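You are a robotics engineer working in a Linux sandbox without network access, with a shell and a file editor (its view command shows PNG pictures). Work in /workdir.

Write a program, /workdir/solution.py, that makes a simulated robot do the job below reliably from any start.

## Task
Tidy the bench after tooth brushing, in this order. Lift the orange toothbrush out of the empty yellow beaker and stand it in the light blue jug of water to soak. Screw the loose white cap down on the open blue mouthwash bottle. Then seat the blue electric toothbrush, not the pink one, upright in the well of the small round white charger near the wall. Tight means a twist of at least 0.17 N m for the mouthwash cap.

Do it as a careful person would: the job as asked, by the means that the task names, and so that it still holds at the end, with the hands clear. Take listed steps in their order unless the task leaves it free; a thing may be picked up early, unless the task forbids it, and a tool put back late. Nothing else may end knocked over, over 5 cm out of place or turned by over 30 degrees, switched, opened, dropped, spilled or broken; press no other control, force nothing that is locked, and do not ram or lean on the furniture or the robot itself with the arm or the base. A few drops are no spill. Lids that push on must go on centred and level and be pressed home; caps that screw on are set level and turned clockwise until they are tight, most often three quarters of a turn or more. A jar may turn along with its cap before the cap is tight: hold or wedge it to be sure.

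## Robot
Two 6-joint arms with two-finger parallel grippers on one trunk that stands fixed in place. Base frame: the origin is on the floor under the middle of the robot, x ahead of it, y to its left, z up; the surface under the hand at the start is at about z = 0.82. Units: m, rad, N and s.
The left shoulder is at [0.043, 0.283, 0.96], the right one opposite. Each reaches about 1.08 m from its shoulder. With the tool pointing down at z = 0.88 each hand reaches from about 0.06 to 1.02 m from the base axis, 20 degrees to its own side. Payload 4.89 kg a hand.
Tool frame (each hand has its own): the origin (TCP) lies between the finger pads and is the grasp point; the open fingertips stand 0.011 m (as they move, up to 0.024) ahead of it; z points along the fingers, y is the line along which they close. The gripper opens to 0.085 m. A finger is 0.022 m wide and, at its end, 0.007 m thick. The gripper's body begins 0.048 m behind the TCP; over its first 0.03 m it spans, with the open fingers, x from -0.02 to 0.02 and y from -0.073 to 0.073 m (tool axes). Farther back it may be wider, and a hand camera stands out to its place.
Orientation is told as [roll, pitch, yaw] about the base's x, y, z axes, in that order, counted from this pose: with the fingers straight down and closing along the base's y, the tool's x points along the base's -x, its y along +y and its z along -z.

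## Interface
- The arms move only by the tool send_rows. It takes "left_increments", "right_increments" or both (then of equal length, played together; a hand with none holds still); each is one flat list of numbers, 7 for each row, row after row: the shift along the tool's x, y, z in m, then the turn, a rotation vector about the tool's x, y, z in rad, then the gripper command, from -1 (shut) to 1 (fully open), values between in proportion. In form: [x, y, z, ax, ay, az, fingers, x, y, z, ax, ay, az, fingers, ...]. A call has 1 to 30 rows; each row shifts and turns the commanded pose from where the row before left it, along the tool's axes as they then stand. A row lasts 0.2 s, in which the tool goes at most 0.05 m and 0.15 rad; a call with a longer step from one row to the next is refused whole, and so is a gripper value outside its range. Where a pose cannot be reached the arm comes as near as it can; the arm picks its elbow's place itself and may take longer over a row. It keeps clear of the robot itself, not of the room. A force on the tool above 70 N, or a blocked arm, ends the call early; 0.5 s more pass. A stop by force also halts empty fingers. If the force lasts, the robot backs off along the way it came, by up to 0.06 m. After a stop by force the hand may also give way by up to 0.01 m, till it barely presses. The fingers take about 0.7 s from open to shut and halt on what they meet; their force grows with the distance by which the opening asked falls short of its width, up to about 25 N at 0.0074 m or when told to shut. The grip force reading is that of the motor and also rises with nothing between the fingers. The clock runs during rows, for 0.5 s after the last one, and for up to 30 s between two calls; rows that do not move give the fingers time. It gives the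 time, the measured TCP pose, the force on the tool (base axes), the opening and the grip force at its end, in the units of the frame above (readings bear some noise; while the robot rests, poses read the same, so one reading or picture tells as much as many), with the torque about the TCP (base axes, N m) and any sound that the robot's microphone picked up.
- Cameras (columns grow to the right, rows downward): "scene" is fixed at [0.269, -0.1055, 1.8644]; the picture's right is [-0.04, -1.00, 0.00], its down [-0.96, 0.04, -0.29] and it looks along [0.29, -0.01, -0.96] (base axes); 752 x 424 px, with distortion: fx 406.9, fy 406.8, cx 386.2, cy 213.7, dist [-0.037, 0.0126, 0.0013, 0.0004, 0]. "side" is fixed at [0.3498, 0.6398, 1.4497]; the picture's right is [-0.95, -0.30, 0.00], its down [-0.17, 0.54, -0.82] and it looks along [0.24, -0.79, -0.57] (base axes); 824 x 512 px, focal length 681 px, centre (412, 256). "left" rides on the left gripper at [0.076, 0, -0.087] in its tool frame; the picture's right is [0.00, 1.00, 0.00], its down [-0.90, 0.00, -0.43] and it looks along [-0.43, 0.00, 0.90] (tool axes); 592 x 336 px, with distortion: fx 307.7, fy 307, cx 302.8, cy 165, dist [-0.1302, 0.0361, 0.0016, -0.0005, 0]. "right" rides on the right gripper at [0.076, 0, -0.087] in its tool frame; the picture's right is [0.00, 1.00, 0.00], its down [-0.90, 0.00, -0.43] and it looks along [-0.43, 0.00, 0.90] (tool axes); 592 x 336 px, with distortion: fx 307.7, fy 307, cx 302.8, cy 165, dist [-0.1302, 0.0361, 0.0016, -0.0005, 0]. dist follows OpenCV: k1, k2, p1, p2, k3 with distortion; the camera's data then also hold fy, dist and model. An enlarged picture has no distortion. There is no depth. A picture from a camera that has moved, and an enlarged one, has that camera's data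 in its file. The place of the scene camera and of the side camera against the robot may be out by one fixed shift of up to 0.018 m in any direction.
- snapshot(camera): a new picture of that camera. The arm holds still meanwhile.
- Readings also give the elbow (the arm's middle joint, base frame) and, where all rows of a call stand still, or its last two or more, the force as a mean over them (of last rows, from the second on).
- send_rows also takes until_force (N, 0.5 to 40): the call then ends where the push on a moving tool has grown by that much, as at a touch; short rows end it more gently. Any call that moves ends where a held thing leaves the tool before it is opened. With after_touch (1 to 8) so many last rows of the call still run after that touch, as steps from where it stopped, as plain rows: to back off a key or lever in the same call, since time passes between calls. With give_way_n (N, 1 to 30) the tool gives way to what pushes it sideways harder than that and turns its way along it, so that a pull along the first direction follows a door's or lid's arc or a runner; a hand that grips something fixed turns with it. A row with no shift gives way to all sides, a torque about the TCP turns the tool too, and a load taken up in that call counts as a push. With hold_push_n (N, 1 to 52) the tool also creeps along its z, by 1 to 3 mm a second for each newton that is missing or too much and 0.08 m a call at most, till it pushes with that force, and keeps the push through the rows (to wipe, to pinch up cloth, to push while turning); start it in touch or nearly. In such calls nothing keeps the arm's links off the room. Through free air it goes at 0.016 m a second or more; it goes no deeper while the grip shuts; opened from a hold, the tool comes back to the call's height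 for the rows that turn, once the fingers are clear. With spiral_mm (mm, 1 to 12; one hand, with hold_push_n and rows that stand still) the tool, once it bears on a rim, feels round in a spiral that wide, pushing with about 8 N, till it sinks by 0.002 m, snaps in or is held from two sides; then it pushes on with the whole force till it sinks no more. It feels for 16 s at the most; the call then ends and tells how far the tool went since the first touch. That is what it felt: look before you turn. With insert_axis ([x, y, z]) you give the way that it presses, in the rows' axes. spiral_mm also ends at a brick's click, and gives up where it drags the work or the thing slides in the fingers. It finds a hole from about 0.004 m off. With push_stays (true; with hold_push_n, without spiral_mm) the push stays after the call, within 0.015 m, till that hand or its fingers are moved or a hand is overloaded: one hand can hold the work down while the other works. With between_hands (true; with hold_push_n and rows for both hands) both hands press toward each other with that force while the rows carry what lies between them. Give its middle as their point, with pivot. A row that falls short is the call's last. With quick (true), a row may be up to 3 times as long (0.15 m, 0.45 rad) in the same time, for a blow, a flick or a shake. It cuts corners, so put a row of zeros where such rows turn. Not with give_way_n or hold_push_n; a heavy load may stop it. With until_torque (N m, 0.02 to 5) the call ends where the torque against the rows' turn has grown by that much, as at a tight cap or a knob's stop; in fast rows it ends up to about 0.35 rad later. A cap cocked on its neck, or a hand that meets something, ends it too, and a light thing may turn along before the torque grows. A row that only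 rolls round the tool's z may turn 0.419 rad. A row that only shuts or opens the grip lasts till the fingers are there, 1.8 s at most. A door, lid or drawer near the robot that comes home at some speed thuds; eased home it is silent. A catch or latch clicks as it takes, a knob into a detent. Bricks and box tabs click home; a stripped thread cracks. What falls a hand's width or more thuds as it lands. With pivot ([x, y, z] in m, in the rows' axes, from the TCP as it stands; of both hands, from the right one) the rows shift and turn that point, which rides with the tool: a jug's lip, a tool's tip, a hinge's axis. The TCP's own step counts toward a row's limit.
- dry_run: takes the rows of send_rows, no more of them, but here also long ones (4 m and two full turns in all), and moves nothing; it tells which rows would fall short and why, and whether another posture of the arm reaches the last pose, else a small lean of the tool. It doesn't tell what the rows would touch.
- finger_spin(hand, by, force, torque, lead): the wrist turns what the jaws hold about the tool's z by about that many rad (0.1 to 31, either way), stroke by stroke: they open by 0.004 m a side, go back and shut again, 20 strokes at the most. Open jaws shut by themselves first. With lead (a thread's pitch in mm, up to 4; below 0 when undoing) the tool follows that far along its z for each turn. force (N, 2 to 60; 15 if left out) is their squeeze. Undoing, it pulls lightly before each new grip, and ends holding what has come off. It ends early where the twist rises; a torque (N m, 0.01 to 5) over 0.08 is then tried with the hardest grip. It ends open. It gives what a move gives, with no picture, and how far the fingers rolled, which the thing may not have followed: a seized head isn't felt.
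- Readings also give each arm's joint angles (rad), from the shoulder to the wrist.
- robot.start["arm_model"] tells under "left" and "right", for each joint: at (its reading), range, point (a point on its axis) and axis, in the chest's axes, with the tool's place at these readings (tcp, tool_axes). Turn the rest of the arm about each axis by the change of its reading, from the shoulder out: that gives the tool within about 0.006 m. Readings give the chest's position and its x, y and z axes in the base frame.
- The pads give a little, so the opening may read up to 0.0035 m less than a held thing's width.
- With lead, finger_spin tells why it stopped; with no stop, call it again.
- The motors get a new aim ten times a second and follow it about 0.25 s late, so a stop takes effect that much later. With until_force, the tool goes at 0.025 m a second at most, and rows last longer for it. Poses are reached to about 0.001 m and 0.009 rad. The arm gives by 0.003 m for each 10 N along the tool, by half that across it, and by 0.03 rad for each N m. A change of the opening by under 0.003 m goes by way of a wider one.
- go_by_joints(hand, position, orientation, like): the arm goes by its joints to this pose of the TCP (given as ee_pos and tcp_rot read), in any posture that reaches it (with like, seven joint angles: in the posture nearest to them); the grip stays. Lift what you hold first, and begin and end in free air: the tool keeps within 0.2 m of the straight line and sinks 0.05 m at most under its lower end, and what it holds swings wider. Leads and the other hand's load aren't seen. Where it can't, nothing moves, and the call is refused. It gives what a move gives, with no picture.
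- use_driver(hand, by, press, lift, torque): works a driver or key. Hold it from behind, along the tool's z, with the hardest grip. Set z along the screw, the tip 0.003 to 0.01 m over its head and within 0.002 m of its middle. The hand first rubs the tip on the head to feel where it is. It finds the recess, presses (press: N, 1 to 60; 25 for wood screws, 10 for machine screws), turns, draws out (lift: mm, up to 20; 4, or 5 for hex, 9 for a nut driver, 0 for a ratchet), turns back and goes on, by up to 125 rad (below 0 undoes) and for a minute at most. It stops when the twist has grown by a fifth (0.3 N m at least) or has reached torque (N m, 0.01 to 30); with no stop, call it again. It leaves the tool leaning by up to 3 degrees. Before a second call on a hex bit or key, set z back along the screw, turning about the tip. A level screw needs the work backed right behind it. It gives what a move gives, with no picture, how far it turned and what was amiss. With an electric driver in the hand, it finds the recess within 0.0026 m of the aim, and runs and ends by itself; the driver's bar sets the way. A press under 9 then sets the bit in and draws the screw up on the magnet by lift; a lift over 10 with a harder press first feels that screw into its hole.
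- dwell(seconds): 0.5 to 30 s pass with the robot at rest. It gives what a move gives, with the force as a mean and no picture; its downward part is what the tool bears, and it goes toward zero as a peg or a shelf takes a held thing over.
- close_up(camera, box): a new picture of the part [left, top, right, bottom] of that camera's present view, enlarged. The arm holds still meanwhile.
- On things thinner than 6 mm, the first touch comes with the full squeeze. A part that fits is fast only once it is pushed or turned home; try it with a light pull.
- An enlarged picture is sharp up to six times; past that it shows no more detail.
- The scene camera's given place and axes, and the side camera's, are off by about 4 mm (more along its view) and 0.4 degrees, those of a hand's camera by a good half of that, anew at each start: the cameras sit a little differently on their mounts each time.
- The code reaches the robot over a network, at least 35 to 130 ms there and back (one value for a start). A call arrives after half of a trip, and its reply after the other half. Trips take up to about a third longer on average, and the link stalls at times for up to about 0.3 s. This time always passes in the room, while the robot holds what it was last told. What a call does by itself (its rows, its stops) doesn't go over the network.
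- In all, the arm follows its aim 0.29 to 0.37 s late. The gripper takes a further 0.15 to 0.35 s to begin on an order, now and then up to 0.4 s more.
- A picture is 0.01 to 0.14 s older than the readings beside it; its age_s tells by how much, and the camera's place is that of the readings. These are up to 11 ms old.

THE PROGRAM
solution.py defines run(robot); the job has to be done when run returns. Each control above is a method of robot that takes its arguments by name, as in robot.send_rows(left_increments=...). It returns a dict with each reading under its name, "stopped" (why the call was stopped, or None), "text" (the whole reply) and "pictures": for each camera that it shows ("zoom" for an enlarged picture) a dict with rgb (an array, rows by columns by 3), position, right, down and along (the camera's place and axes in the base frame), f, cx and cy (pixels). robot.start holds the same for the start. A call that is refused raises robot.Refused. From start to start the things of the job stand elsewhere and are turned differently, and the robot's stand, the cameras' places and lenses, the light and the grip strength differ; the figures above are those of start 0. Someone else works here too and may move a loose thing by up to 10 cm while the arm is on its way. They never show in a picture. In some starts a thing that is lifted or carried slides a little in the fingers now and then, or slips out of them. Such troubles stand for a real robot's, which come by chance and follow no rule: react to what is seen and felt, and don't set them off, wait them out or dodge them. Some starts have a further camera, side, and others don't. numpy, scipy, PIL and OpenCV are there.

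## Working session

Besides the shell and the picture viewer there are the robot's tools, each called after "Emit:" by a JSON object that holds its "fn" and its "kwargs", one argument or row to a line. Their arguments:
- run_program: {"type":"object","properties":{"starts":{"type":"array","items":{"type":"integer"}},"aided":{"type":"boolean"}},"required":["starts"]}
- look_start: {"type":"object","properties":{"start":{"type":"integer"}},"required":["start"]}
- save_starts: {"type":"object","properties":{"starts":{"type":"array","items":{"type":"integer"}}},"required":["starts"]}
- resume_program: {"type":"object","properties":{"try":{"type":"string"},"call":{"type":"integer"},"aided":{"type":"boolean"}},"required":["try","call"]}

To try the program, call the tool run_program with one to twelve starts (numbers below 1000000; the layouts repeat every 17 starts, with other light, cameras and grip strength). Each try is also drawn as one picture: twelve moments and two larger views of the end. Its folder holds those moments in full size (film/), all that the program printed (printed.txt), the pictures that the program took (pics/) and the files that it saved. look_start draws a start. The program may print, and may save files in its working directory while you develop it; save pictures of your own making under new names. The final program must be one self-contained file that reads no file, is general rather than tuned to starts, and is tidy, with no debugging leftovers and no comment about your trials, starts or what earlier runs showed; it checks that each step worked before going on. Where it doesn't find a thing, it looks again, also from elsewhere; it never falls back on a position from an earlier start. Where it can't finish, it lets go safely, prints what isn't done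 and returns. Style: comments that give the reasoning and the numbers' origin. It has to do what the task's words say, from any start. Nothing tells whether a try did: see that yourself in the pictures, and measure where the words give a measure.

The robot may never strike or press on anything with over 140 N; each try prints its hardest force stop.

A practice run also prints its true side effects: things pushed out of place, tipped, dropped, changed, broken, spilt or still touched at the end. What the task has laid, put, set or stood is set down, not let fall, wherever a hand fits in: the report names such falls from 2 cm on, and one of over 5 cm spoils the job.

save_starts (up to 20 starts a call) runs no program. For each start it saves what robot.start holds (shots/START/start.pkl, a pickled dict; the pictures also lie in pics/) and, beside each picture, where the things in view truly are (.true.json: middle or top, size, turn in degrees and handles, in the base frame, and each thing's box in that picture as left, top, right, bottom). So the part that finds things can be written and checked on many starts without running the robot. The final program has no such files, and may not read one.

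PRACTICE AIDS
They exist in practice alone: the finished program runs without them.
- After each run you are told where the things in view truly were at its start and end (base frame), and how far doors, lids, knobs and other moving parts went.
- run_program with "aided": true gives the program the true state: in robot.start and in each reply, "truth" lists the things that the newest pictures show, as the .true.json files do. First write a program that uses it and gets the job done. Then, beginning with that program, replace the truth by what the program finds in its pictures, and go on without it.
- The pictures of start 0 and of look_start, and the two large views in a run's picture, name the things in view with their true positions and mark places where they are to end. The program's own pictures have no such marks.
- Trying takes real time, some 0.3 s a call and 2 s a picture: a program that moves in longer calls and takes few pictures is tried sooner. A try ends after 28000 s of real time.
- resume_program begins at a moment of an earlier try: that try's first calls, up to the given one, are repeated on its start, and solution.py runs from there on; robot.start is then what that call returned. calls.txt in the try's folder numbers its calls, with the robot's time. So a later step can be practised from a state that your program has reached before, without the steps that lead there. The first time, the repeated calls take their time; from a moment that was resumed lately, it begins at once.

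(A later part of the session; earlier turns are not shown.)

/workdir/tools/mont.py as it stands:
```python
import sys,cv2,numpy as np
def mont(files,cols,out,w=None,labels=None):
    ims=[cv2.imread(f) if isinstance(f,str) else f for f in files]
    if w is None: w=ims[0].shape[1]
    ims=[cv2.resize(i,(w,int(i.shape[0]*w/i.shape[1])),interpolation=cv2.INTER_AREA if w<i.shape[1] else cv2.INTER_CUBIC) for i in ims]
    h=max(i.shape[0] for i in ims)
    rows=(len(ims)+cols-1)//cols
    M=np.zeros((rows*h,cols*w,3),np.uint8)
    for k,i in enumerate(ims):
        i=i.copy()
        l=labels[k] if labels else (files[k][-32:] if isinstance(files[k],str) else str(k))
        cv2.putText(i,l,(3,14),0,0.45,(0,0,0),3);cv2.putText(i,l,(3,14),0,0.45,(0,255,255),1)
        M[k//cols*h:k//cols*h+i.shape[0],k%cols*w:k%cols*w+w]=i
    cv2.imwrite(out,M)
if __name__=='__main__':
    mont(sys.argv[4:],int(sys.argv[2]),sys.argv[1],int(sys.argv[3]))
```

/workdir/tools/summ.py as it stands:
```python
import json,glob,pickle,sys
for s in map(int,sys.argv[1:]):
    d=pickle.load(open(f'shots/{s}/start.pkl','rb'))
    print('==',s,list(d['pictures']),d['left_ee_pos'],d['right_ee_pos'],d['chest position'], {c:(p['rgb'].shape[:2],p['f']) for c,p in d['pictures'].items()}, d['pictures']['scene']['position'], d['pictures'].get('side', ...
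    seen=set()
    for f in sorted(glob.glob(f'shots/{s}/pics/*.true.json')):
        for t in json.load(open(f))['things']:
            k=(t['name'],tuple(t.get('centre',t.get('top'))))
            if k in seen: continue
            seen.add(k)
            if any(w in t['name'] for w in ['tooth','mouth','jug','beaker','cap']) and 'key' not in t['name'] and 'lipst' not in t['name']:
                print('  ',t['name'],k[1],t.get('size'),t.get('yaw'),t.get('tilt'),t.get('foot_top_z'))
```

View /workdir/runs/002_start9/pics/000_side.png

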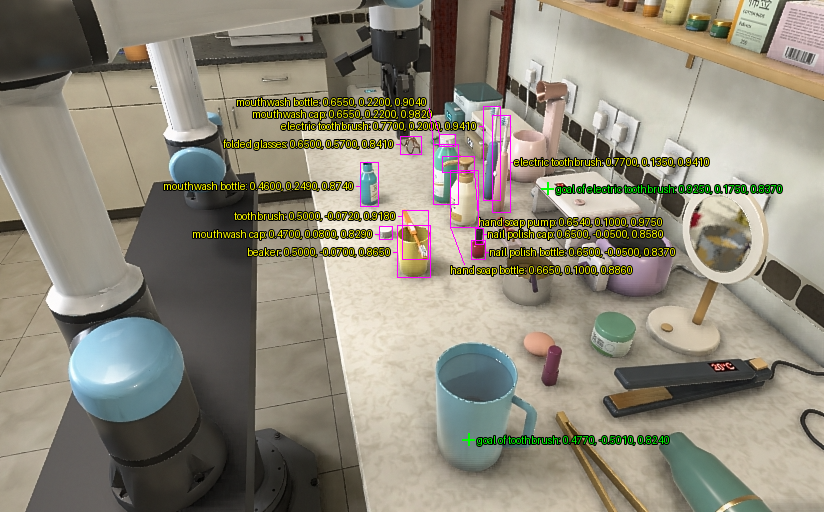

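```bash
cd /workdir; mkdir -p dev; cat > dev/core.py <<'E'
import numpy as np, cv2, pickle, time
from scipy.spatial.transform import Rotation as Rot
np.set_printoptions(precision=4,suppress=True,linewidth=160)
DOWN=np.diag([-1.,1.,-1.])
Z=np.array([0,0,1.])
def unit(v):
    v=np.asarray(v,float);return v/np.linalg.norm(v)
def rotv(v): return Rot.from_rotvec(v).as_matrix()
def logr(R): return Rot.from_matrix(R).as_rotvec()
def rpy2R(r): return Rot.from_euler('xyz',r).as_matrix()@DOWN
def R2rpy(R): return Rot.from_matrix(R@DOWN).as_euler('xyz')
def rz(a): return rotv([0,0,a])
def ry(a): return rotv([0,a,0])
def rx(a): return rotv([a,0,0])
D=np.radians
def tool(yaw=0,pitch=0):
    """pitch>0: fingers point forward (camera underneath); pitch<0 fingers point back"""
    return rz(yaw)@ry(-pitch)@DOWN
CAM_P=np.array([0.076,0,-0.087])
CAM_Z=unit([-0.43,0,0.903])
def look_pose(target,dist,yaw,tilt):
    """camera looks at target, view tilted from vertical by tilt toward heading yaw"""
    R=tool(yaw,tilt-D(25.5))
    return np.asarray(target)-R@CAM_Z*dist-R@CAM_P,R
class Kin:
    def __init__(s,m,chest):
        ix=[0,1,3,4,5,6]
        s.at=np.array(m['at'])[ix];s.rng=np.array(m['range'])[ix]
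        s.pt=np.array(m['point'])[ix]+chest;s.ax=np.array([unit(m['axis'][i]) for i in ix])
        s.tcp=np.array(m['tcp'])+chest;s.R=np.array(m['tool_axes']).T
    def fk(s,q):
        R=np.eye(3);t=np.zeros(3);P=[];A=[]
        for i in range(6):
            P.append(R@s.pt[i]+t);A.append(R@s.ax[i])
            r=cv2.Rodrigues(s.ax[i]*(q[i]-s.at[i]))[0]
            t=t+R@(s.pt[i]-r@s.pt[i]);R=R@r
        return R@s.tcp+t,R@s.R,np.array(P),np.array(A)
    def ik(s,p,R,q,n=40):
        q=np.array(q,float)
        for _ in range(n):
            t,r,P,A=s.fk(q)
            e=np.r_[p-t,0.3*cv2.Rodrigues(R@r.T)[0].ravel()]
            if np.linalg.norm(e)<2e-4: return q
            J=np.vstack([np.cross(A,t-P).T,0.3*A.T])
            dq=J.T@np.linalg.solve(J@J.T+1e-5*np.eye(6),e)
            q+=dq*min(1,0.4/np.abs(dq).max())
        return None
class Bot:
    def __init__(s,robot):
        s.r=robot;s.last=robot.start;s.grip={'left':1.,'right':1.};s.log=[]
        s.kin={h:Kin(robot.start['arm_model'][h],np.array(robot.start['chest position'])) for h in s.grip} if 'arm_model' in robot.start else None
    def pose(s,h): return np.array(s.last[h+'_ee_pos'],float),rpy2R(s.last[h+'_tcp_rot'])
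    def q(s,h): return np.array(s.last[h+'_joint angles'])[[0,1,3,4,5,6]]
    def call(s,name,**k):
        r=getattr(s.r,name)(**k)
        if 'left_ee_pos' in r: s.last=r
        return r
    def rows(s,h,way,step=0.04,turn=0.13):
        p,R=s.pose(h);out=[]
        for p1,R1 in way:
            w=logr(R.T@R1);n=max(1,int(np.ceil(max(np.linalg.norm(p1-p)/step,np.linalg.norm(w)/turn))))
            dp=(p1-p)/n
            for i in range(n):
                out.append([*(R.T@dp),*(w/n),s.grip[h]]);R=R@rotv(w/n)
            p=np.array(p1,float)
        return out
    def play(s,rows,**k):
        n=max(len(v) for v in rows.values())
        for h in rows: rows[h]=rows[h]+[[0]*6+[s.grip[h]]]*(n-len(rows[h]))
        for i in range(0,n,30):
            r=s.call('send_rows',**{h+'_increments':[float(x) for row in v[i:i+30] for x in row] for h,v in rows.items()},**k)
            if r['stopped']: print('STOPPED',r['stopped']);break
        return r
    def go(s,h,*way,step=0.04,turn=0.13,**k):
        r=s.play({h:s.rows(h,way,step,turn)},**k)
        p,R=s.pose(h)
        print('go',h,way[-1][0],'err mm',(p-way[-1][0])*1e3,'deg',np.degrees(logr(R@way[-1][1].T)),'q',s.q(h),'F',s.last[h+'_ft_force'])
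        return r
    def fingers(s,h,w,n=1):
        s.grip[h]=float(np.clip(w/0.085*2-1,-1,1))
        r=s.play({h:[[0]*6+[s.grip[h]]]*n})
        print('fingers',h,w,'->',s.last[h+'_width'],s.last[h+'_grip_force'],'F',s.last[h+'_ft_force'],'t',s.last['t'])
        return r
    def snap(s,c):
        r=s.call('snapshot',camera=c);s.log.append((c,r));return r['pictures'][c]
    def zoom(s,c,box):
        r=s.call('close_up',camera=c,box=[int(b) for b in box]);s.log.append((c,r));return r['pictures']['zoom']
    def save(s):
        pickle.dump(s.log,open('log.pkl','wb'))
def project(pic,P):
    P=np.atleast_2d(P)-pic['position']
    z=P@pic['along'];x=P@pic['right']/z;y=P@pic['down']/z
    if pic.get('dist') is not None:
        k1,k2,p1,p2,k3=pic['dist'];r2=x*x+y*y;g=1+k1*r2+k2*r2**2+k3*r2**3
        x,y=x*g+2*p1*x*y+p2*(r2+2*x*x),y*g+p1*(r2+2*y*y)+2*p2*x*y
    return np.c_[pic['f']*x+pic['cx'],pic.get('fy',pic['f'])*y+pic['cy']]
def ray(pic,uv):
    uv=np.atleast_2d(np.asarray(uv,float))
    K=np.array([[pic['f'],0,pic['cx']],[0,pic.get('fy',pic['f']),pic['cy']],[0,0,1]])
    n=cv2.undistortPointsIter(uv[:,None],K,np.array(pic.get('dist',np.zeros(5)),float),None,None,(3,30,1e-9))[:,0]
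    return n[:,:1]*pic['right']+n[:,1:]*pic['down']+pic['along']
def on_plane(pic,uv,z):
    d=ray(pic,uv);return pic['position']+d*((z-pic['position'][2])/d[:,2])[:,None]
def triang(obs):
    A=np.zeros((3,3));b=np.zeros(3)
    for pic,uv in obs:
        d=unit(ray(pic,uv)[0]);M=np.eye(3)-np.outer(d,d);A+=M;b+=M@pic['position']
    return np.linalg.solve(A,b)
def zoom_at(b,h,pic,P,half):
    uv=project(pic,P)[0];H,W=pic['rgb'].shape[:2]
    return b.zoom(h,[max(0,uv[0]-half),max(0,uv[1]-half),min(W,uv[0]+half),min(H,uv[1]+half)])
E
cat > dev/x1.py <<'E'
def run(robot):
    b=Bot(robot)
    print(robot.start.keys()); print([t['name'] for t in robot.start['truth']])
    L,Rr='left','right'
    def look(h,t,d,yaw,tilt,zs=(),via=None):
        t0=time.time()
        way=[look_pose(t,d,D(yaw),D(tilt))]
        r=b.go(h,*way);print('pics in move',list(r.get('pictures',{})),time.time()-t0)
        t0=time.time();pic=b.snap(h);print('snap',time.time()-t0)
        for P,half in zs:
            t0=time.time();z=zoom_at(b,h,pic,P,half);print('zoom',time.time()-t0,z['rgb'].shape,{k:v for k,v in z.items() if k!='rgb'})
        return r
    jug=[0.477,-0.501,0.9];tb=[0.5,-0.072,0.918];cap=[0.47,0.08,0.829];bot=[0.46,0.249,0.9];eb=[0.77,0.2,0.94];ch=[0.925,0.175,0.85]
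    r=look(Rr,[0.5,-0.3,0.82],0.55,0,0)
    print(r['text'])
    look(L,[0.48,0.22,0.82],0.55,0,0)
    look(Rr,jug,0.3,0,10,[(jug,100)])
    look(Rr,tb,0.22,0,10,[(tb,140)])
    look(Rr,tb,0.25,0,45,[(tb,140)])
    b.go(Rr,look_pose([0.5,-0.3,0.82],0.5,0,0))
    look(L,cap,0.25,0,10,[(cap,40)])
    look(L,bot,0.22,0,10,[(bot,60)])
    look(L,bot,0.25,0,45,[(bot,70),(cap,30)])
    look(L,eb,0.35,0,25,[(eb,110),(ch,50)])
    look(L,ch,0.42,0,22,[(ch,40)])
    look(L,eb,0.35,-50,45,[(eb,110),(ch,50)])
    look(L,[0.9,0.2,1.0],0.55,0,60)
    b.snap('scene');b.snap('side')
    b.save()
E
cat dev/core.py dev/x1.py > solution.py
```

```text
(no output)
```

Emit:
{"fn": "run_program", "kwargs": {
  "starts": [9],
  "aided": true
}}

```text
start 9: the program ran to its end; ended at 30 s after 39 calls; force stops 0; side effects: none; picture: runs/003_start9/film.png
truly, at the start (base frame, m): toothbrush middle [0.5, -0.072, 0.918], turned -90.0 degrees; jug top [0.477, -0.501, 0.824], turned -43.0 degrees; mouthwash bottle middle [0.46, 0.249, 0.874], turned 67.0 degrees; electric toothbrush middle [0.77, 0.2, 0.941], turned -90.0 degrees; toothbrush charger well top [0.925, 0.175, 0.834], turned -90.0 degrees; mouthwash cap middle [0.655, 0.22, 0.982], turned -90.0 degrees; mouthwash bottle middle [0.655, 0.22, 0.904], turned -90.0 degrees; hand soap pump middle [0.654, 0.1, 0.975], slid to -0.0 (shut 0.0, open 0.012); beaker middle [0.5, -0.07, 0.865], turned -90.0 degrees; toothbrush key middle [0.753, 0.2, 0.92], slid to -0.0 (shut 0.0, open 0.003); hand soap bottle middle [0.665, 0.1, 0.886], turned -90.0 degrees; nail polish cap middle [0.65, -0.05, 0.858], turned -90.0 degrees; electric toothbrush middle [0.77, 0.135, 0.941], turned -90.0 degrees; mouthwash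 cap middle [0.47, 0.08, 0.829], turned -90.0 degrees; nail polish bottle middle [0.65, -0.05, 0.837], turned -90.0 degrees; folded glasses middle [0.65, 0.57, 0.841], turned -85.0 degrees
truly, at the end (base frame, m): toothbrush middle [0.5, -0.072, 0.918], turned -90.0 degrees; mouthwash bottle middle [0.46, 0.249, 0.874], turned 67.0 degrees; electric toothbrush middle [0.77, 0.2, 0.941], turned -90.0 degrees; toothbrush charger well top [0.925, 0.175, 0.834], turned -90.0 degrees; mouthwash cap middle [0.655, 0.22, 0.982], turned -90.0 degrees; hand soap pump middle [0.654, 0.1, 0.975], slid to -0.0 (shut 0.0, open 0.012); lipstick cap middle [0.64, -0.42, 0.871], turned -90.0 degrees; mouthwash bottle middle [0.655, 0.22, 0.904], turned -90.0 degrees; water jug middle [0.489, -0.512, 0.895], turned -43.0 degrees; toothbrush key middle [0.753, 0.2, 0.92], slid to -0.0 (shut 0.0, open 0.003); makeup sponge middle [0.655, -0.35, 0.834]; toothbrush key middle [0.753, 0.135, 0.92], slid to -0.0 (shut 0.0, open 0.003); lipstick middle [0.64, -0.42, 0.853], turned -90.0 degrees; hand soap bottle middle [0.665, 0.1, 0.886], turned -90.0 degrees; wax pot middle [0.69, -0.222, 0.864], turned -110.0 degrees; beaker middle [0.5, -0.07, 0.865], turned -90.0 degrees
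truly, parts that move: hand soap pump slides from 0 (shut) to 12 (open) mm: -0 at the start, -0 to -0 on the way, -0 at the end; toothbrush key slides from 0 (shut) to 3 (open) mm: -0 at the start, -0 to -0 on the way, -0 at the end; steamer switch turns from -9 (shut) to 9 (open) degrees: -9 at the start, -9 to -9 on the way, -9 at the end; UV start key slides from 0 (shut) to 3 (open) mm: -0 at the start, -0 to -0 on the way, -0 at the end; steamer nozzle turns from 0 (shut) to 45 (open) degrees: -0 at the start, -0 to -0 on the way, -0 at the end; sprung arm of the tongs turns from 0 (shut) to 12 (open) degrees: 12 at the start, 12 to 12 on the way, 12 at the end; straightener arm turns from -9 (shut) to 0 (open) degrees: -9 at the start, -9 to -9 on the way, -9 at the end; hand cream flip lid turns from 0 (shut) to 150 (open) degrees: -0 at the start, -0 to -0 on the way, -0 at the end
 0.119}
zoom 0.6790101528167725 (335, 592, 3) {'position': array([0.2847, 0.2505, 1.0784]), 'right': array([-0.001 ,  1.    ,  0.0038]), 'down': array([ 0.7106, -0.0019,  0.7036]), 'along': array([ 0.7036,  0.0034, -0.7106]), 'f': 1597.5, 'cx': 1196.8, 'cy': 399.1, 'age_s': 0.12}
go left [0.6975 0.2    1.1696] err mm [-1.2245  0.8     1.9576] deg [-0.1148 -0.0987 -0.2283] q [0.129 0.424 0.976 1.391 1.567 0.126] F [-0.3, -0.4, -0.3]
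pics in move [] 2.187838077545166
snap 1.217930793762207
zoom 0.8692669868469238 (335, 592, 3) {'position': array([0.621 , 0.2011, 1.2592]), 'right': array([ 0.0042,  1.    , -0.0028]), 'down': array([ 0.9056, -0.0026,  0.4241]), 'along': array([ 0.4241, -0.0044, -0.9057]), 'f': 451.3, 'cx': 295.4, 'cy': 169.2, 'age_s': 0.123}
zoom 0.7175500392913818 (335, 592, 3) {'position': array([0.6209, 0.2012, 1.2594]), 'right': array([ 0.0042,  1.    , -0.003 ]), 'down': array([ 0.9054, -0.0025,  0.4246]), 'along': array([ 0.4246, -0.0045, -0.9055]), 'f': 1003.3, 'cx': 345.5, 'cy': -39.4, 'age_s': 0.123}
go left [0.8385 0.175  1.148 ] err mm [-26.3614   2.9      2.2596] deg [-0.1154 -0.9216 -0.1085] q [0.138 0.956 0.105 1.018 1.564 0.136] F [0.2, 0.6, -0.3]
pics in move [] 1.596898078918457
snap 0.9822001457214355
zoom 0.6499369144439697 (335, 592, 3) {'position': array([0.7404, 0.178 , 1.2409]), 'right': array([ 0.0033,  1.    , -0.0014]), 'down': array([ 0.9207, -0.0025,  0.3903]), 'along': array([ 0.3903, -0.0025, -0.9207]), 'f': 1278.4, 'cx': 303.3, 'cy': 116.9, 'age_s': 0.124}
go left [0.6757 0.3123 1.131 ] err mm [ 2.3629 -0.3382  1.0948] deg [-0.0728 -0.0613  0.2673] q [-0.157  0.148  1.52   1.852  1.279 -0.998] F [-0.3, -0.1, 0.2]
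pics in move [] 2.1608619689941406
snap 1.3094515800476074
zoom 0.8370943069458008 (335, 592, 3) {'position': array([0.6133, 0.3883, 1.1889]), 'right': array([0.7631, 0.6463, 0.0012]), 'down': array([ 0.4556, -0.5391,  0.7083]), 'along': array([ 0.4584, -0.5399, -0.7059]), 'f': 451.3, 'cx': 300.2, 'cy': 172.4, 'age_s': 0.097}
zoom 0.6613211631774902 (335, 592, 3) {'position': array([0.6132, 0.3881, 1.1891]), 'right': array([0.763 , 0.6464, 0.0012]), 'down': array([ 0.4559, -0.5393,  0.708 ]), 'along': array([ 0.4583, -0.5397, -0.7062]), 'f': 1006.2, 'cx': 91.8, 'cy': 133.9, 'age_s': 0.12}
go left [0.5358 0.2    1.2467] err mm [-1.273  -0.2     1.6474] deg [ 0.0947  0.1797 -0.0498] q [ 0.239 -0.223  1.747  2.11   1.707  0.197] F [0.9, -0.2, -0.6]
pics in move [] 1.9096884727478027
snap 1.7256004810333252
```

```bash
cd /workdir; ls runs/003_start9 runs/003_start9/*/ | head -120 | tr '\n' ' '; head -c 5500 runs/003_start9/printed.txt; cat runs/003_start9/calls.txt | head -8 | cut -c1-250
```

```text
runs/003_start9: calls.txt film film.png log.pkl pics printed.txt solution.py  runs/003_start9/film/: 00_0s.png 01_6s.png 02_6s.png 03_11s.png 04_16s.png 05_16s.png 06_23s.png 07_23s.png 08_30s.png 09_30s.png 10_30s.png 11_30s.png  runs/003_start9/pics/: 000_left.json 000_left.png 000_right.json 000_right.png 000_scene.json 000_scene.png 000_side.json 000_side.png 002_right.json 002_right.png 004_left.json 004_left.png 007_right.json 007_right.png 008_zoom.json 008_zoom.png 010_right.json 010_right.png 011_zoom.json 011_zoom.png 014_right.json 014_right.png 015_zoom.json 015_zoom.png 018_left.json 018_left.png 020_zoom.json 020_zoom.png 022_left.json 022_left.png 023_zoom.json 023_zoom.png 025_left.json 025_left.png 026_zoom.json 026_zoom.png 027_zoom.json 027_zoom.png 030_left.json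 030_left.png 031_zoom.json 031_zoom.png 032_zoom.json 032_zoom.png 034_left.json 034_left.png 035_zoom.json 035_zoom.png 037_left.json 037_left.png 038_zoom.json 038_zoom.png 039_zoom.json 039_zoom.png 042_left.json 042_left.png 043_scene.json 043_scene.png 044_side.json 044_side.png dict_keys(['stopped', 'text', 't', 'left_ee_pos', 'left_tcp_rot', 'left_ft_force', 'left_torque', 'left_width', 'left_grip_force', 'left_joint angles', 'left_elbow', 'right_ee_pos', 'right_tcp_rot', 'right_ft_force', 'right_torque', 'right_width', 'right_grip_force', 'right_joint angles', 'right_elbow', 'chest position', 'chest axes', 'truth', 'pictures', 'arm_model'])
['toothbrush', 'jug', 'mouthwash bottle', 'electric toothbrush', 'toothbrush charger well', 'mouthwash cap', 'mouthwash bottle', 'hand soap pump', 'beaker', 'toothbrush key', 'hand soap bottle', 'nail polish cap', 'electric toothbrush', 'mouthwash cap', 'nail polish bottle', 'folded glasses']
go right [ 0.5315 -0.3     1.2588] err mm [-0.3939  1.4    -0.5561] deg [ 0.2068 -0.2901 -0.2127] q [-0.024  0.283  0.89   0.735  1.576 -0.021] F [-0.4, -1.0, 0.6]
pics in move [] 1.7899725437164307
snap 1.1579842567443848
t: 2.0
left_ee_pos: [0.5574, 0.3098, 1.118]
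left_tcp_rot: [0.0, 0.0, 0.0]
left_ft_force: [-0.5, 0.6, 0.5]
left_torque: [-0.02, -0.02, 0.0]
left_width: 0.0851
left_grip_force: 0.0
left_joint angles: [-0.049, 0.0, 0.0, 1.634, 1.635, 1.571, -0.049]
left_elbow: [0.0605, 0.4105, 1.3816]
right_ee_pos: [0.5311, -0.2986, 1.2582]
right_tcp_rot: [0.004, 0.44, -0.002]
right_ft_force: [-0.4, -1.0, 0.6]
right_torque: [-0.02, -0.02, -0.02]
right_width: 0.0851
right_grip_force: 0.1
right_joint angles: [-0.024, 0.283, 0.0, 0.89, 0.735, 1.576, -0.021]
right_elbow: [0.1785, -0.4165, 1.3696]
right joints allow a turn about the tool's z of: [2.967, -2.967]
chest position: [0.0001, 0.0, 0.9602]
chest axes: [[1.0, 0.0, -0.0001], [0.0, 1.0, 0.0], [0.0001, 0.0, 1.0]]
go left [0.5115 0.22   1.2588] err mm [-0.0939 -0.2     1.7439] deg [ 0.2594 -0.4042 -0.0078] q [0.12  0.295 0.869 0.728 1.525 0.11 ] F [0.0, -0.6, 0.6]
pics in move [] 1.554570198059082
snap 1.0121583938598633
go right [ 0.4751 -0.501   1.0913] err mm [ 1.4193 -1.8     1.4704] deg [ 0.0002  0.3136 -0.0573] q [-0.447 -0.038  1.696  1.408  1.688 -0.431] F [0.9, -0.1, 0.1]
pics in move [] 2.0157840251922607
snap 1.305154800415039
zoom 0.7992827892303467 (335, 592, 3) {'position': array([ 0.4268, -0.5028,  1.1973]), 'right': array([ 0.0019,  1.    , -0.0009]), 'down': array([ 0.9854, -0.0017,  0.1704]), 'along': array([ 0.1704, -0.0012, -0.9854]), 'f': 499.2, 'cx': 293.7, 'cy': 171.1, 'age_s': 0.109}
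go right [ 0.5119 -0.072   1.0305] err mm [-2.4222  2.3    -0.1361] deg [-0.2759 -0.088   0.3055] q [0.382 0.302 1.466 1.517 1.477 0.367] F [-0.2, 0.5, -0.1]
pics in move [] 3.213346004486084
snap 0.9890766143798828
zoom 0.8291380405426025 (335, 592, 3) {'position': array([ 0.459 , -0.0695,  1.1347]), 'right': array([-0.0042,  1.    , -0.0014]), 'down': array([0.9839, 0.0044, 0.1784]), 'along': array([ 0.1784, -0.0006, -0.9839]), 'f': 347.3, 'cx': 300.5, 'cy': 165.3, 'age_s': 0.123}
go right [ 0.424  -0.072   1.0382] err mm [ 0.0816 -2.5    -0.4493] deg [ 0.4853 -0.3248  0.0589] q [ 0.576 -0.082  2.039  2.253  1.749  0.55 ] F [-0.1, 0.5, -0.2]
pics in move [] 1.7854738235473633
snap 1.4787828922271729
zoom 0.8211181163787842 (335, 592, 3) {'position': array([ 0.3234, -0.075 ,  1.0945]), 'right': array([-0.0005,  1.    ,  0.0092]), 'down': array([ 0.7034, -0.0062,  0.7107]), 'along': array([ 0.7108,  0.0069, -0.7034]), 'f': 347.1, 'cx': 294.2, 'cy': 170.3, 'age_s': 0.121}
go right [ 0.5315 -0.3     1.2088] err mm [ 0.3381 -0.6     0.2439] deg [-0.1032  0.1686 -0.0651] q [-0.026  0.246  1.07   0.869  1.583 -0.021] F [-0.1, 0.4, -0.6]
go left [0.4767 0.08   0.9711] err mm [-1.3316 -3.4    -0.8837] deg [-0.386   0.1996 -0.064 ] q [0.389 0.267 1.674 1.688 1.463 0.372] F [-0.3, -0.9, -0.7]
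pics in move [] 2.052785634994507
snap 0.8934600353240967
zoom 0.5047025680541992 (335, 592, 3) {'position': array([0.4256, 0.0776, 1.0748]), 'right': array([ 0.0029,  1.    , -0.0074]), 'down': array([ 0.9851, -0.0016,  0.1722]), 'along': array([ 0.1722, -0.0078, -0.985 ]), 'f': 1278.4, 'cx': 274.1, 'cy': 163.1, 'age_s': 0.094}
go left [0.4719 0.249  1.0125] err mm [-1.3222  0.9    -0.4361] deg [ 0.0001 -0.0874  0.1146] q [0.075 0.035 1.829 1.595 1.55  0.073] F [-0.1, 0.3, -0.1]
pics in move [] 1.7611937522888184
snap 0.9596047401428223
zoom 0.6768937110900879 (335, 592, 3) {'position': array([0.4208, 0.2494, 1.1161]), 'right': array([-0.0004,  1.    ,  0.0017]), 'down': array([0.9845, 0.0001, 0.1755]), 'along': array([ 0.1755,  0.0018, -0.9845]), 'f': 847.4, 'cx': 300.9, 'cy': 167.4, 'age_s': 0.118}
go left [0.384  0.249  1.0202] err mm [0.9816 2.2    0.5507] deg [0.2159 0.3061 0.1905] q [ 0.14  -0.496  2.37   2.206  1.62   0.133] F [0.0, 0.9, 0.8]
pics in move [] 1.4664514064788818
snap 0.9695117473602295
zoom 0.6725351810455322 (335, 592, 3) {'position': array([0.2847, 0.2505, 1.0784]), 'right': array([-0.0011,  1.    ,  0.0038]), 'down': array([ 0.7103, -0.0018,  0.7039]), 'along': array([ 0.7039,  0.0035, -0.7103]), 'f': 723.2, 'cx': 305.0, 'cy': 172.3, 'age_s': 0.119}
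zoom 0.6790101528167725 (335, 592, 3) {'position': array([0.2847, 0.2505, 1.0784]), 'right': array([-0.001 ,  1.    ,  0.0038]), 'down': array([ 0.7106, -0.0019,  0.7036]), 'along': array([ 0.7036,  0.0034, -0.7106]), 'f': 1597.5, 'cx': 1196.8, 'cy': 399.1, 'age_s': 0.12}
go left [0.6975 0.2    1.1696] err mm [-1.2245  0.8     1.9576] deg [-0.1148 -0.0987 -0.2283] q [0.129 0.424 0.976 1.391 1.567 0.126] F [-0.3, -0.4, -0.3]
pics in move [] 2.187838077545166
snap 1.217930793762207
zoom 0.8692669868469238 (335, 592, 3) {'position': array([0.621 1 2.0 s send_rows
2 2.0 s snapshot
3 3.8 s send_rows
4 3.9 s snapshot
5 6.0 s send_rows
6 6.1 s snapshot
7 6.2 s close_up
8 9.2 s send_rows
```

```bash
cd /workdir; P=runs/003_start9/pics; python3 tools/mont.py out/a.png 3 592 $P/{002_right,004_left,008_zoom,011_zoom,015_zoom,020_zoom,023_zoom,026_zoom,027_zoom,030_left,031_zoom,032_zoom,035_zoom,038_zoom,042_left}.png
```

```text
(no output)
```

View /workdir/out/a.png

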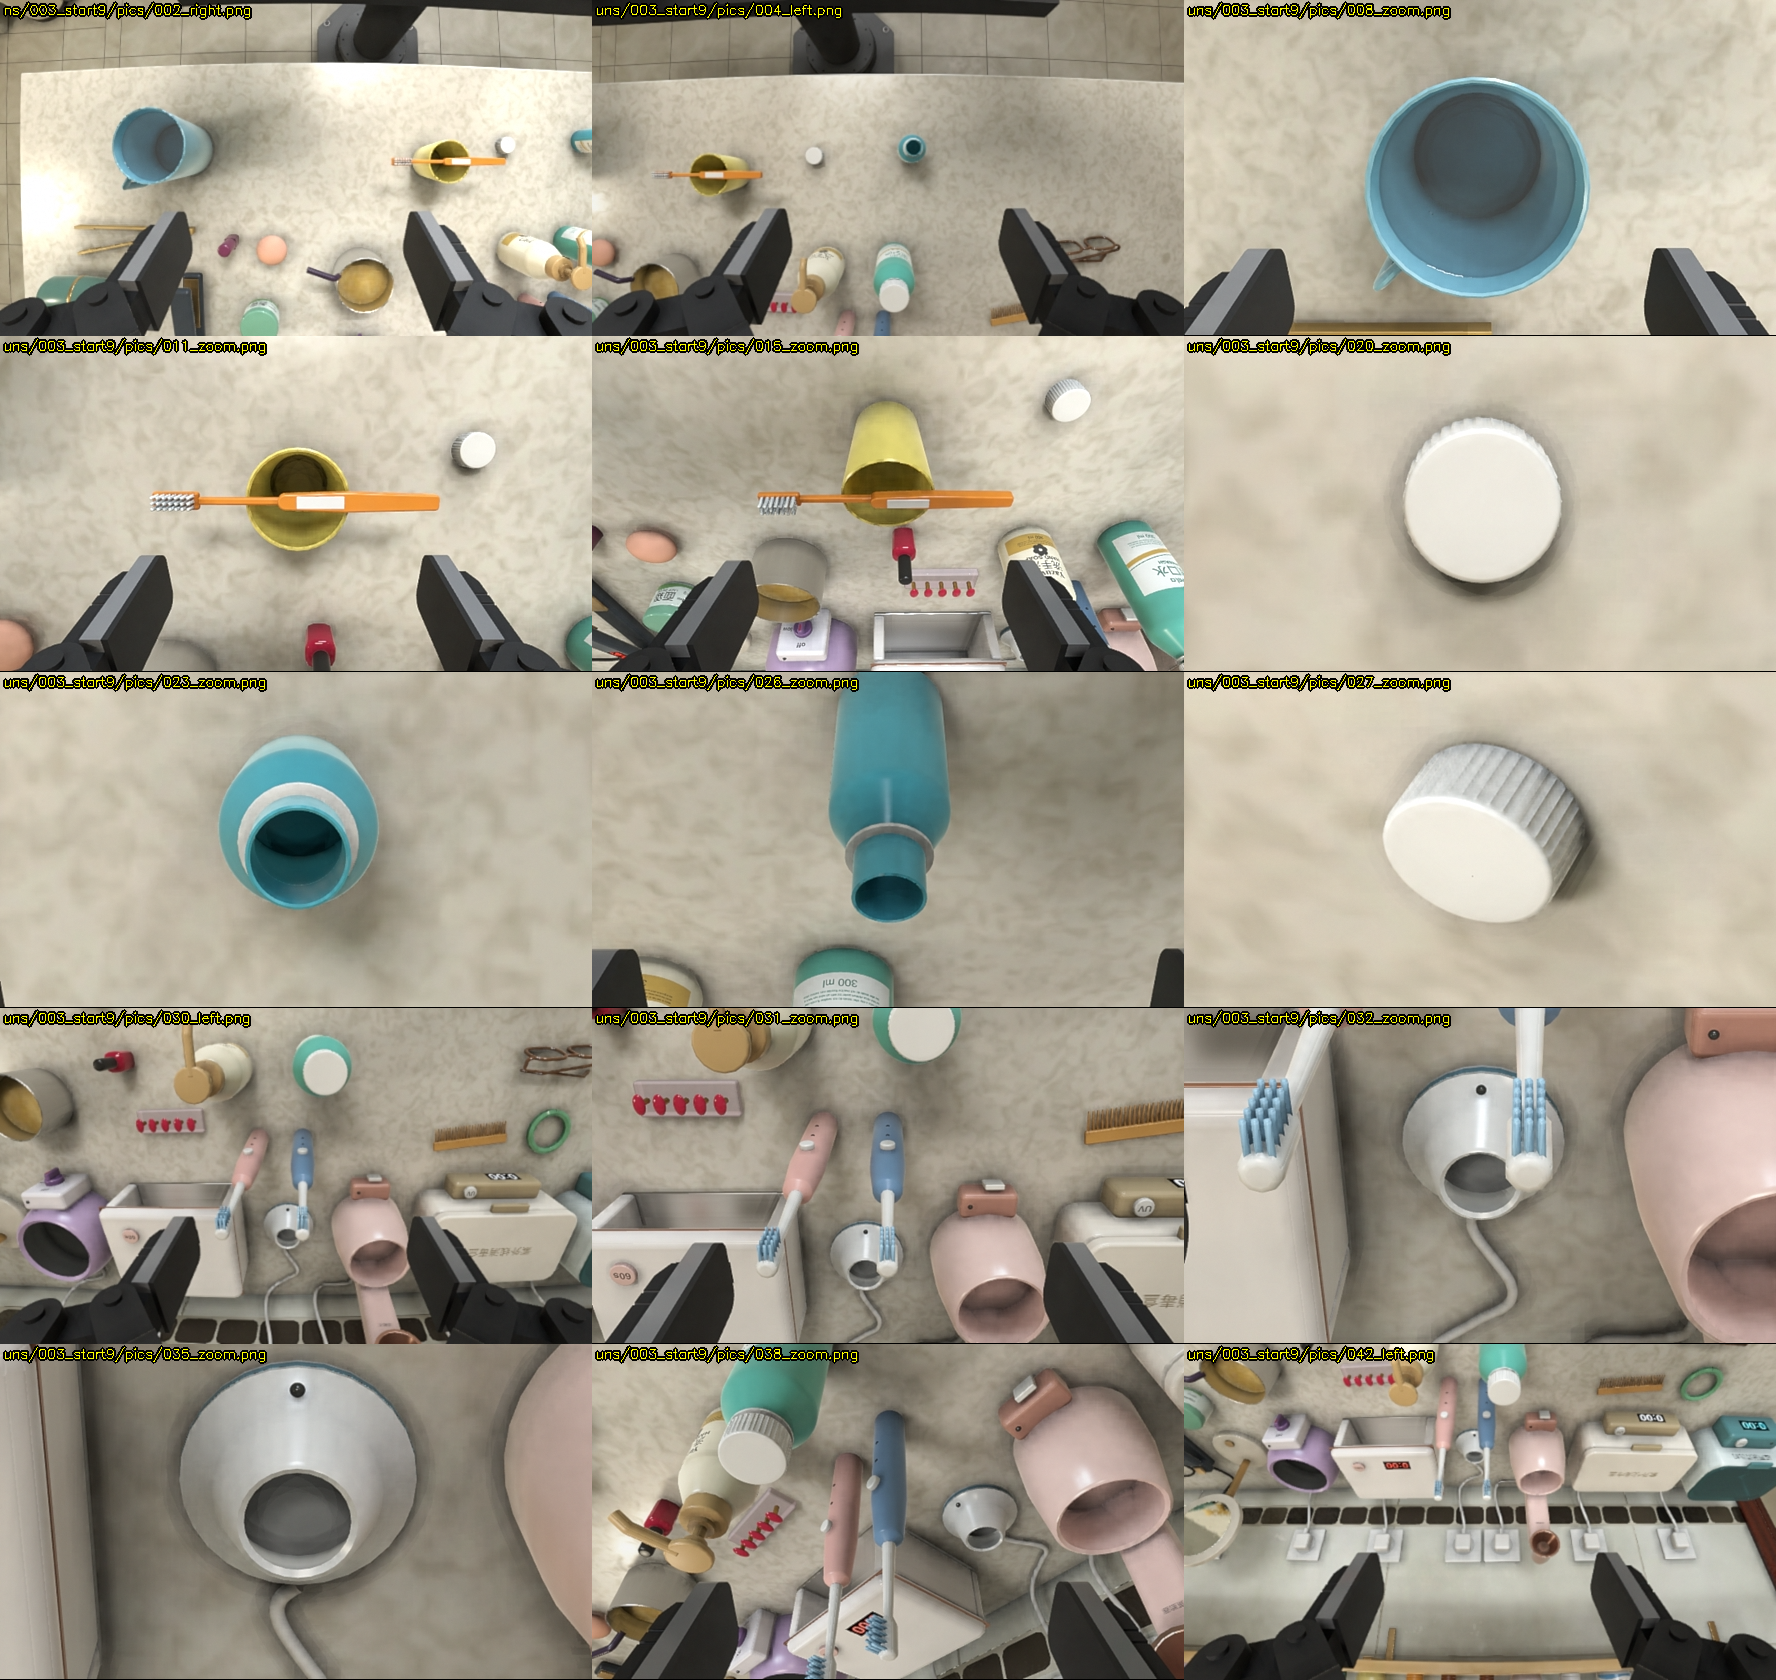

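```bash
cd /workdir; cat > tools/rect.py <<'E'
import sys,json,cv2,numpy as np
sys.path.insert(0,'/workdir/dev')
from core import *
def load(f):
    d=json.load(open(f+'.json'));d={k:(np.array(v) if isinstance(v,list) else v) for k,v in d.items()}
    d['rgb']=cv2.imread(f+'.png')[...,::-1].copy();return d
def rect(pic,O,U,V,ur,vr,res,grid):
    us=np.arange(ur[0],ur[1],res);vs=np.arange(vr[1],vr[0],-res)
    uu,vv=np.meshgrid(us,vs);P=np.array(O)+uu[...,None]*np.array(U)+vv[...,None]*np.array(V)
    m=project(pic,P.reshape(-1,3)).reshape(*uu.shape,2).astype(np.float32)
    im=cv2.remap(pic['rgb'][...,::-1].copy(),m[...,0],m[...,1],cv2.INTER_CUBIC)
    ov=im.copy()
    for u in np.arange(np.ceil(ur[0]/grid)*grid,ur[1],grid):
        x=int(round((u-ur[0])/res));cv2.line(ov,(x,0),(x,im.shape[0]),(0,0,255),1);cv2.putText(im,'%d'%round(u*1e3),(x+1,im.shape[0]-4),0,0.35,(0,0,255),1)
    for v in np.arange(np.ceil(vr[0]/grid)*grid,vr[1],grid):
        y=int(round((vr[1]-v)/res));cv2.line(ov,(0,y),(im.shape[1],y),(0,0,255),1);cv2.putText(im,'%d'%round(v*1e3),(1,y-2),0,0.35,(0,0,255),1)
    return cv2.addWeighted(im,0.75,ov,0.25,0)
def vert(pic,c,ur,vr,res,grid):
    d=np.array([c[0],c[1],0])-pic['position'];d[2]=0;U=np.cross(unit(d),Z)
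    return rect(pic,[c[0],c[1],0],U,Z,ur,vr,res,grid)
def hcat(ims):
    h=max(i.shape[0] for i in ims);return np.hstack([cv2.copyMakeBorder(i,0,h-i.shape[0],0,4,0) for i in ims])
def vcat(ims):
    w=max(i.shape[1] for i in ims);return np.vstack([cv2.copyMakeBorder(i,0,4,0,w-i.shape[1],0) for i in ims])
E
cat > /tmp/a.py <<'E'
import sys;sys.path.insert(0,'tools')
from rect import *
P='runs/003_start9/pics/'
a=vert(load(P+'026_zoom'),(0.46,0.249),(-.035,.035),(.81,.96),.0002,.01)
b=vert(load(P+'038_zoom'),(0.77,0.2),(-.04,.04),(.8,1.08),.0004,.01)
c=vert(load('shots/0/pics/000_side'),(0.72,0.2),(-.04,.04),(.8,1.08),.0004,.01)
d=vert(load(P+'039_zoom'),(0.925,0.175),(-.06,.06),(.78,.89),.0003,.01)
e=rect(load(P+'035_zoom'),[0.925,0.175,0.86],[0,-1,0],[1,0,0],(-.06,.06),(-.06,.06),.0003,.01)
f=rect(load(P+'011_zoom'),[0.5,-0.072,0.918],[0,1,0],[-1,0,0],(-.1,.1),(-.04,.04),.00025,.01)
g=rect(load(P+'015_zoom'),[0.5,-0.072,0],[0,1,0],[0,0,1],(-.1,.1),(.89,.945),.00025,.01)
cv2.imwrite('out/a.png',vcat([hcat([a,b,c,vcat([d,e])]),hcat([f,g])]))
E
python3 /tmp/a.py
```

```text
(no output)
```

View /workdir/out/a.png

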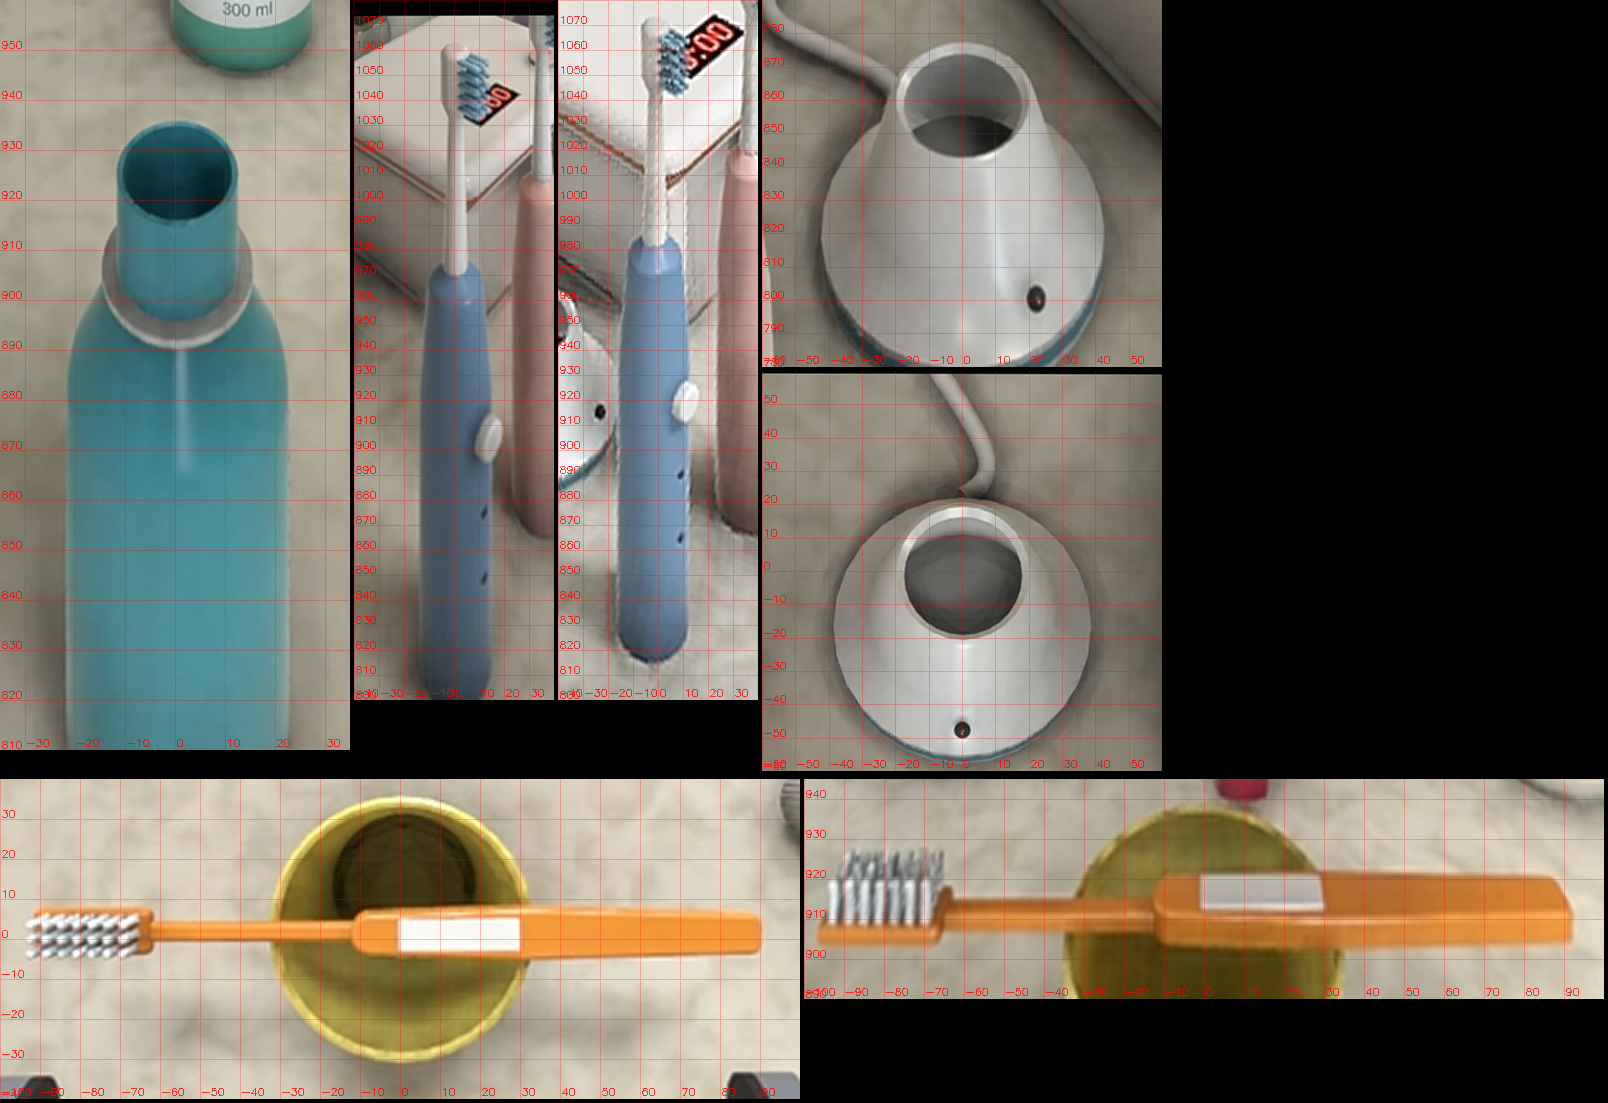

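```bash
cd /workdir; cat > /tmp/a.py <<'E'
import sys;sys.path.insert(0,'tools')
from rect import *
import pickle
ims=[]
# section planes y=const, seen from the side cameras
for s,y,sx in [(9,0.1,.05),(3,0.1,-.05),(6,0.1,0)]:
    ims.append(rect(load(f'shots/{s}/pics/000_side'),[-0+sx,y,0],[1,0,0],Z,(.75,1.15),(.78,1.5),.0012,.05))
h=[]
for s in (0,11):
    d=pickle.load(open(f'shots/{s}/start.pkl','rb'))
    h.append(rect(load(f'shots/{s}/pics/000_side'),d['left_ee_pos'],[-1,0,0],Z,(-.1,.14),(-.05,.22),.0005,.02))
cv2.imwrite('out/a.png',vcat([hcat(ims),hcat(h)]))
E
python3 /tmp/a.py
```

```text
(no output)
```

View /workdir/out/a.png

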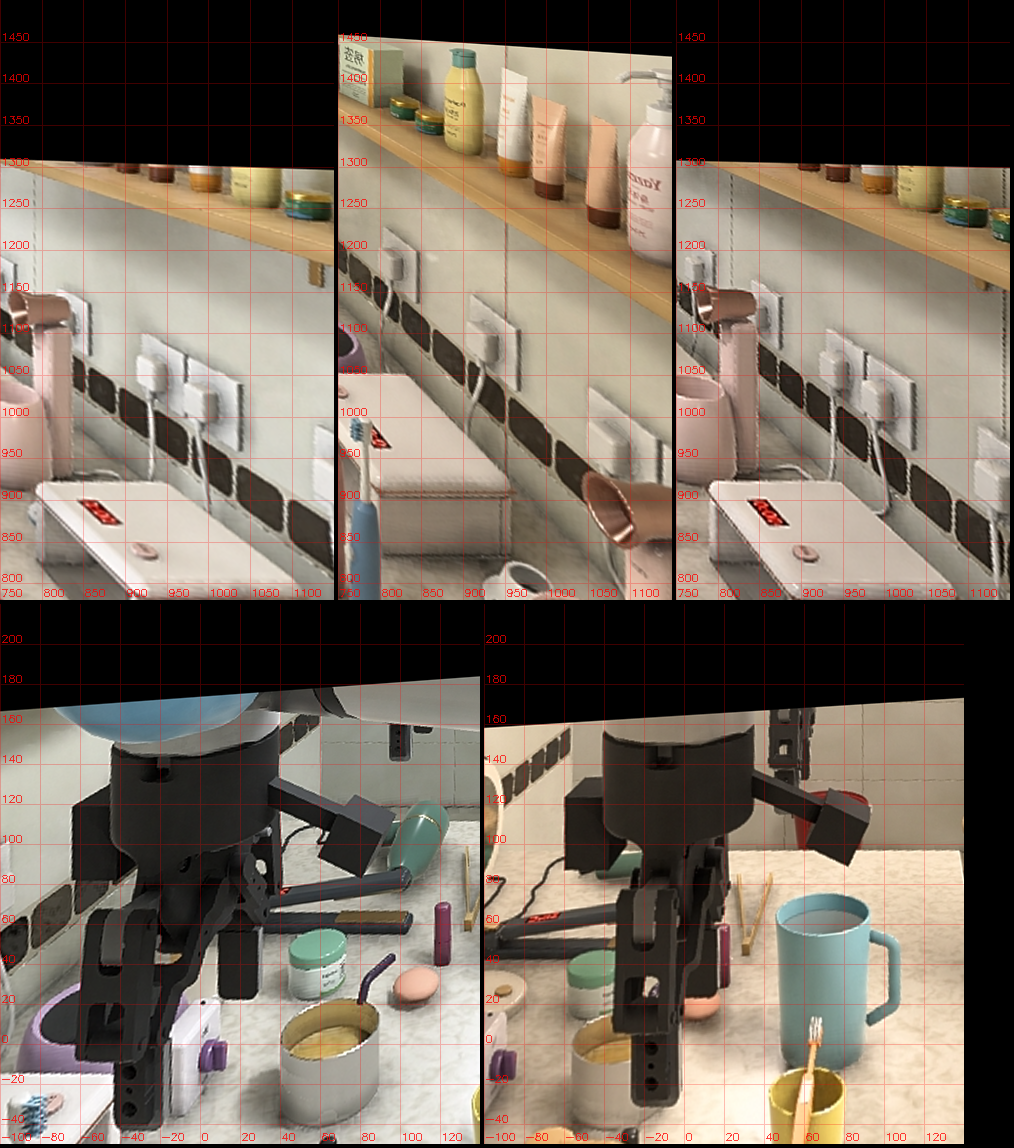

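```bash
cd /workdir
cat > dev/x2.py <<'E'
def run(robot):
    b=Bot(robot)
    L,Rr='left','right'
    # row semantics: out and back in separate calls, zero rows
    for k in range(3):
        for d in (1,-1,0):
            r=b.play({L:[[0.03*d,0.03*d,0,0,0,0,1]]*2});print(d,b.pose(L)[0],r['left_tcp_rot'],r['t'])
    r=b.call('dwell',seconds=1);print(b.pose(L)[0])
    T=np.array([0.5,0.12,1.1])
    b.go(L,(T,tool(0,0)))
    def side(az):
        R=rz(az)@ry(-D(64.5))@DOWN
        c=T+[0,0,0.06]
        return c-R@CAM_Z*0.35-R@CAM_P,R
    p,R=side(D(90));
    p1=b.pose(Rr)[0]
    b.go(Rr,(np.array([0.5,-0.25,1.2]),tool(D(90),0)),(p,R))
    def shot():
        pic=b.snap(Rr);zoom_at(b,Rr,pic,T+[0,0,0.06],190)
    shot()
    b.go(L,(T,tool(D(-90),0)));shot()
    for w in (0.06,0.04,0.03,0.012,0):
        b.fingers(L,w);shot()
    b.go(L,(T,tool(0,0)));shot()
    b.save()
E
cat dev/core.py dev/x2.py > solution.py
```

```text
(no output)
```

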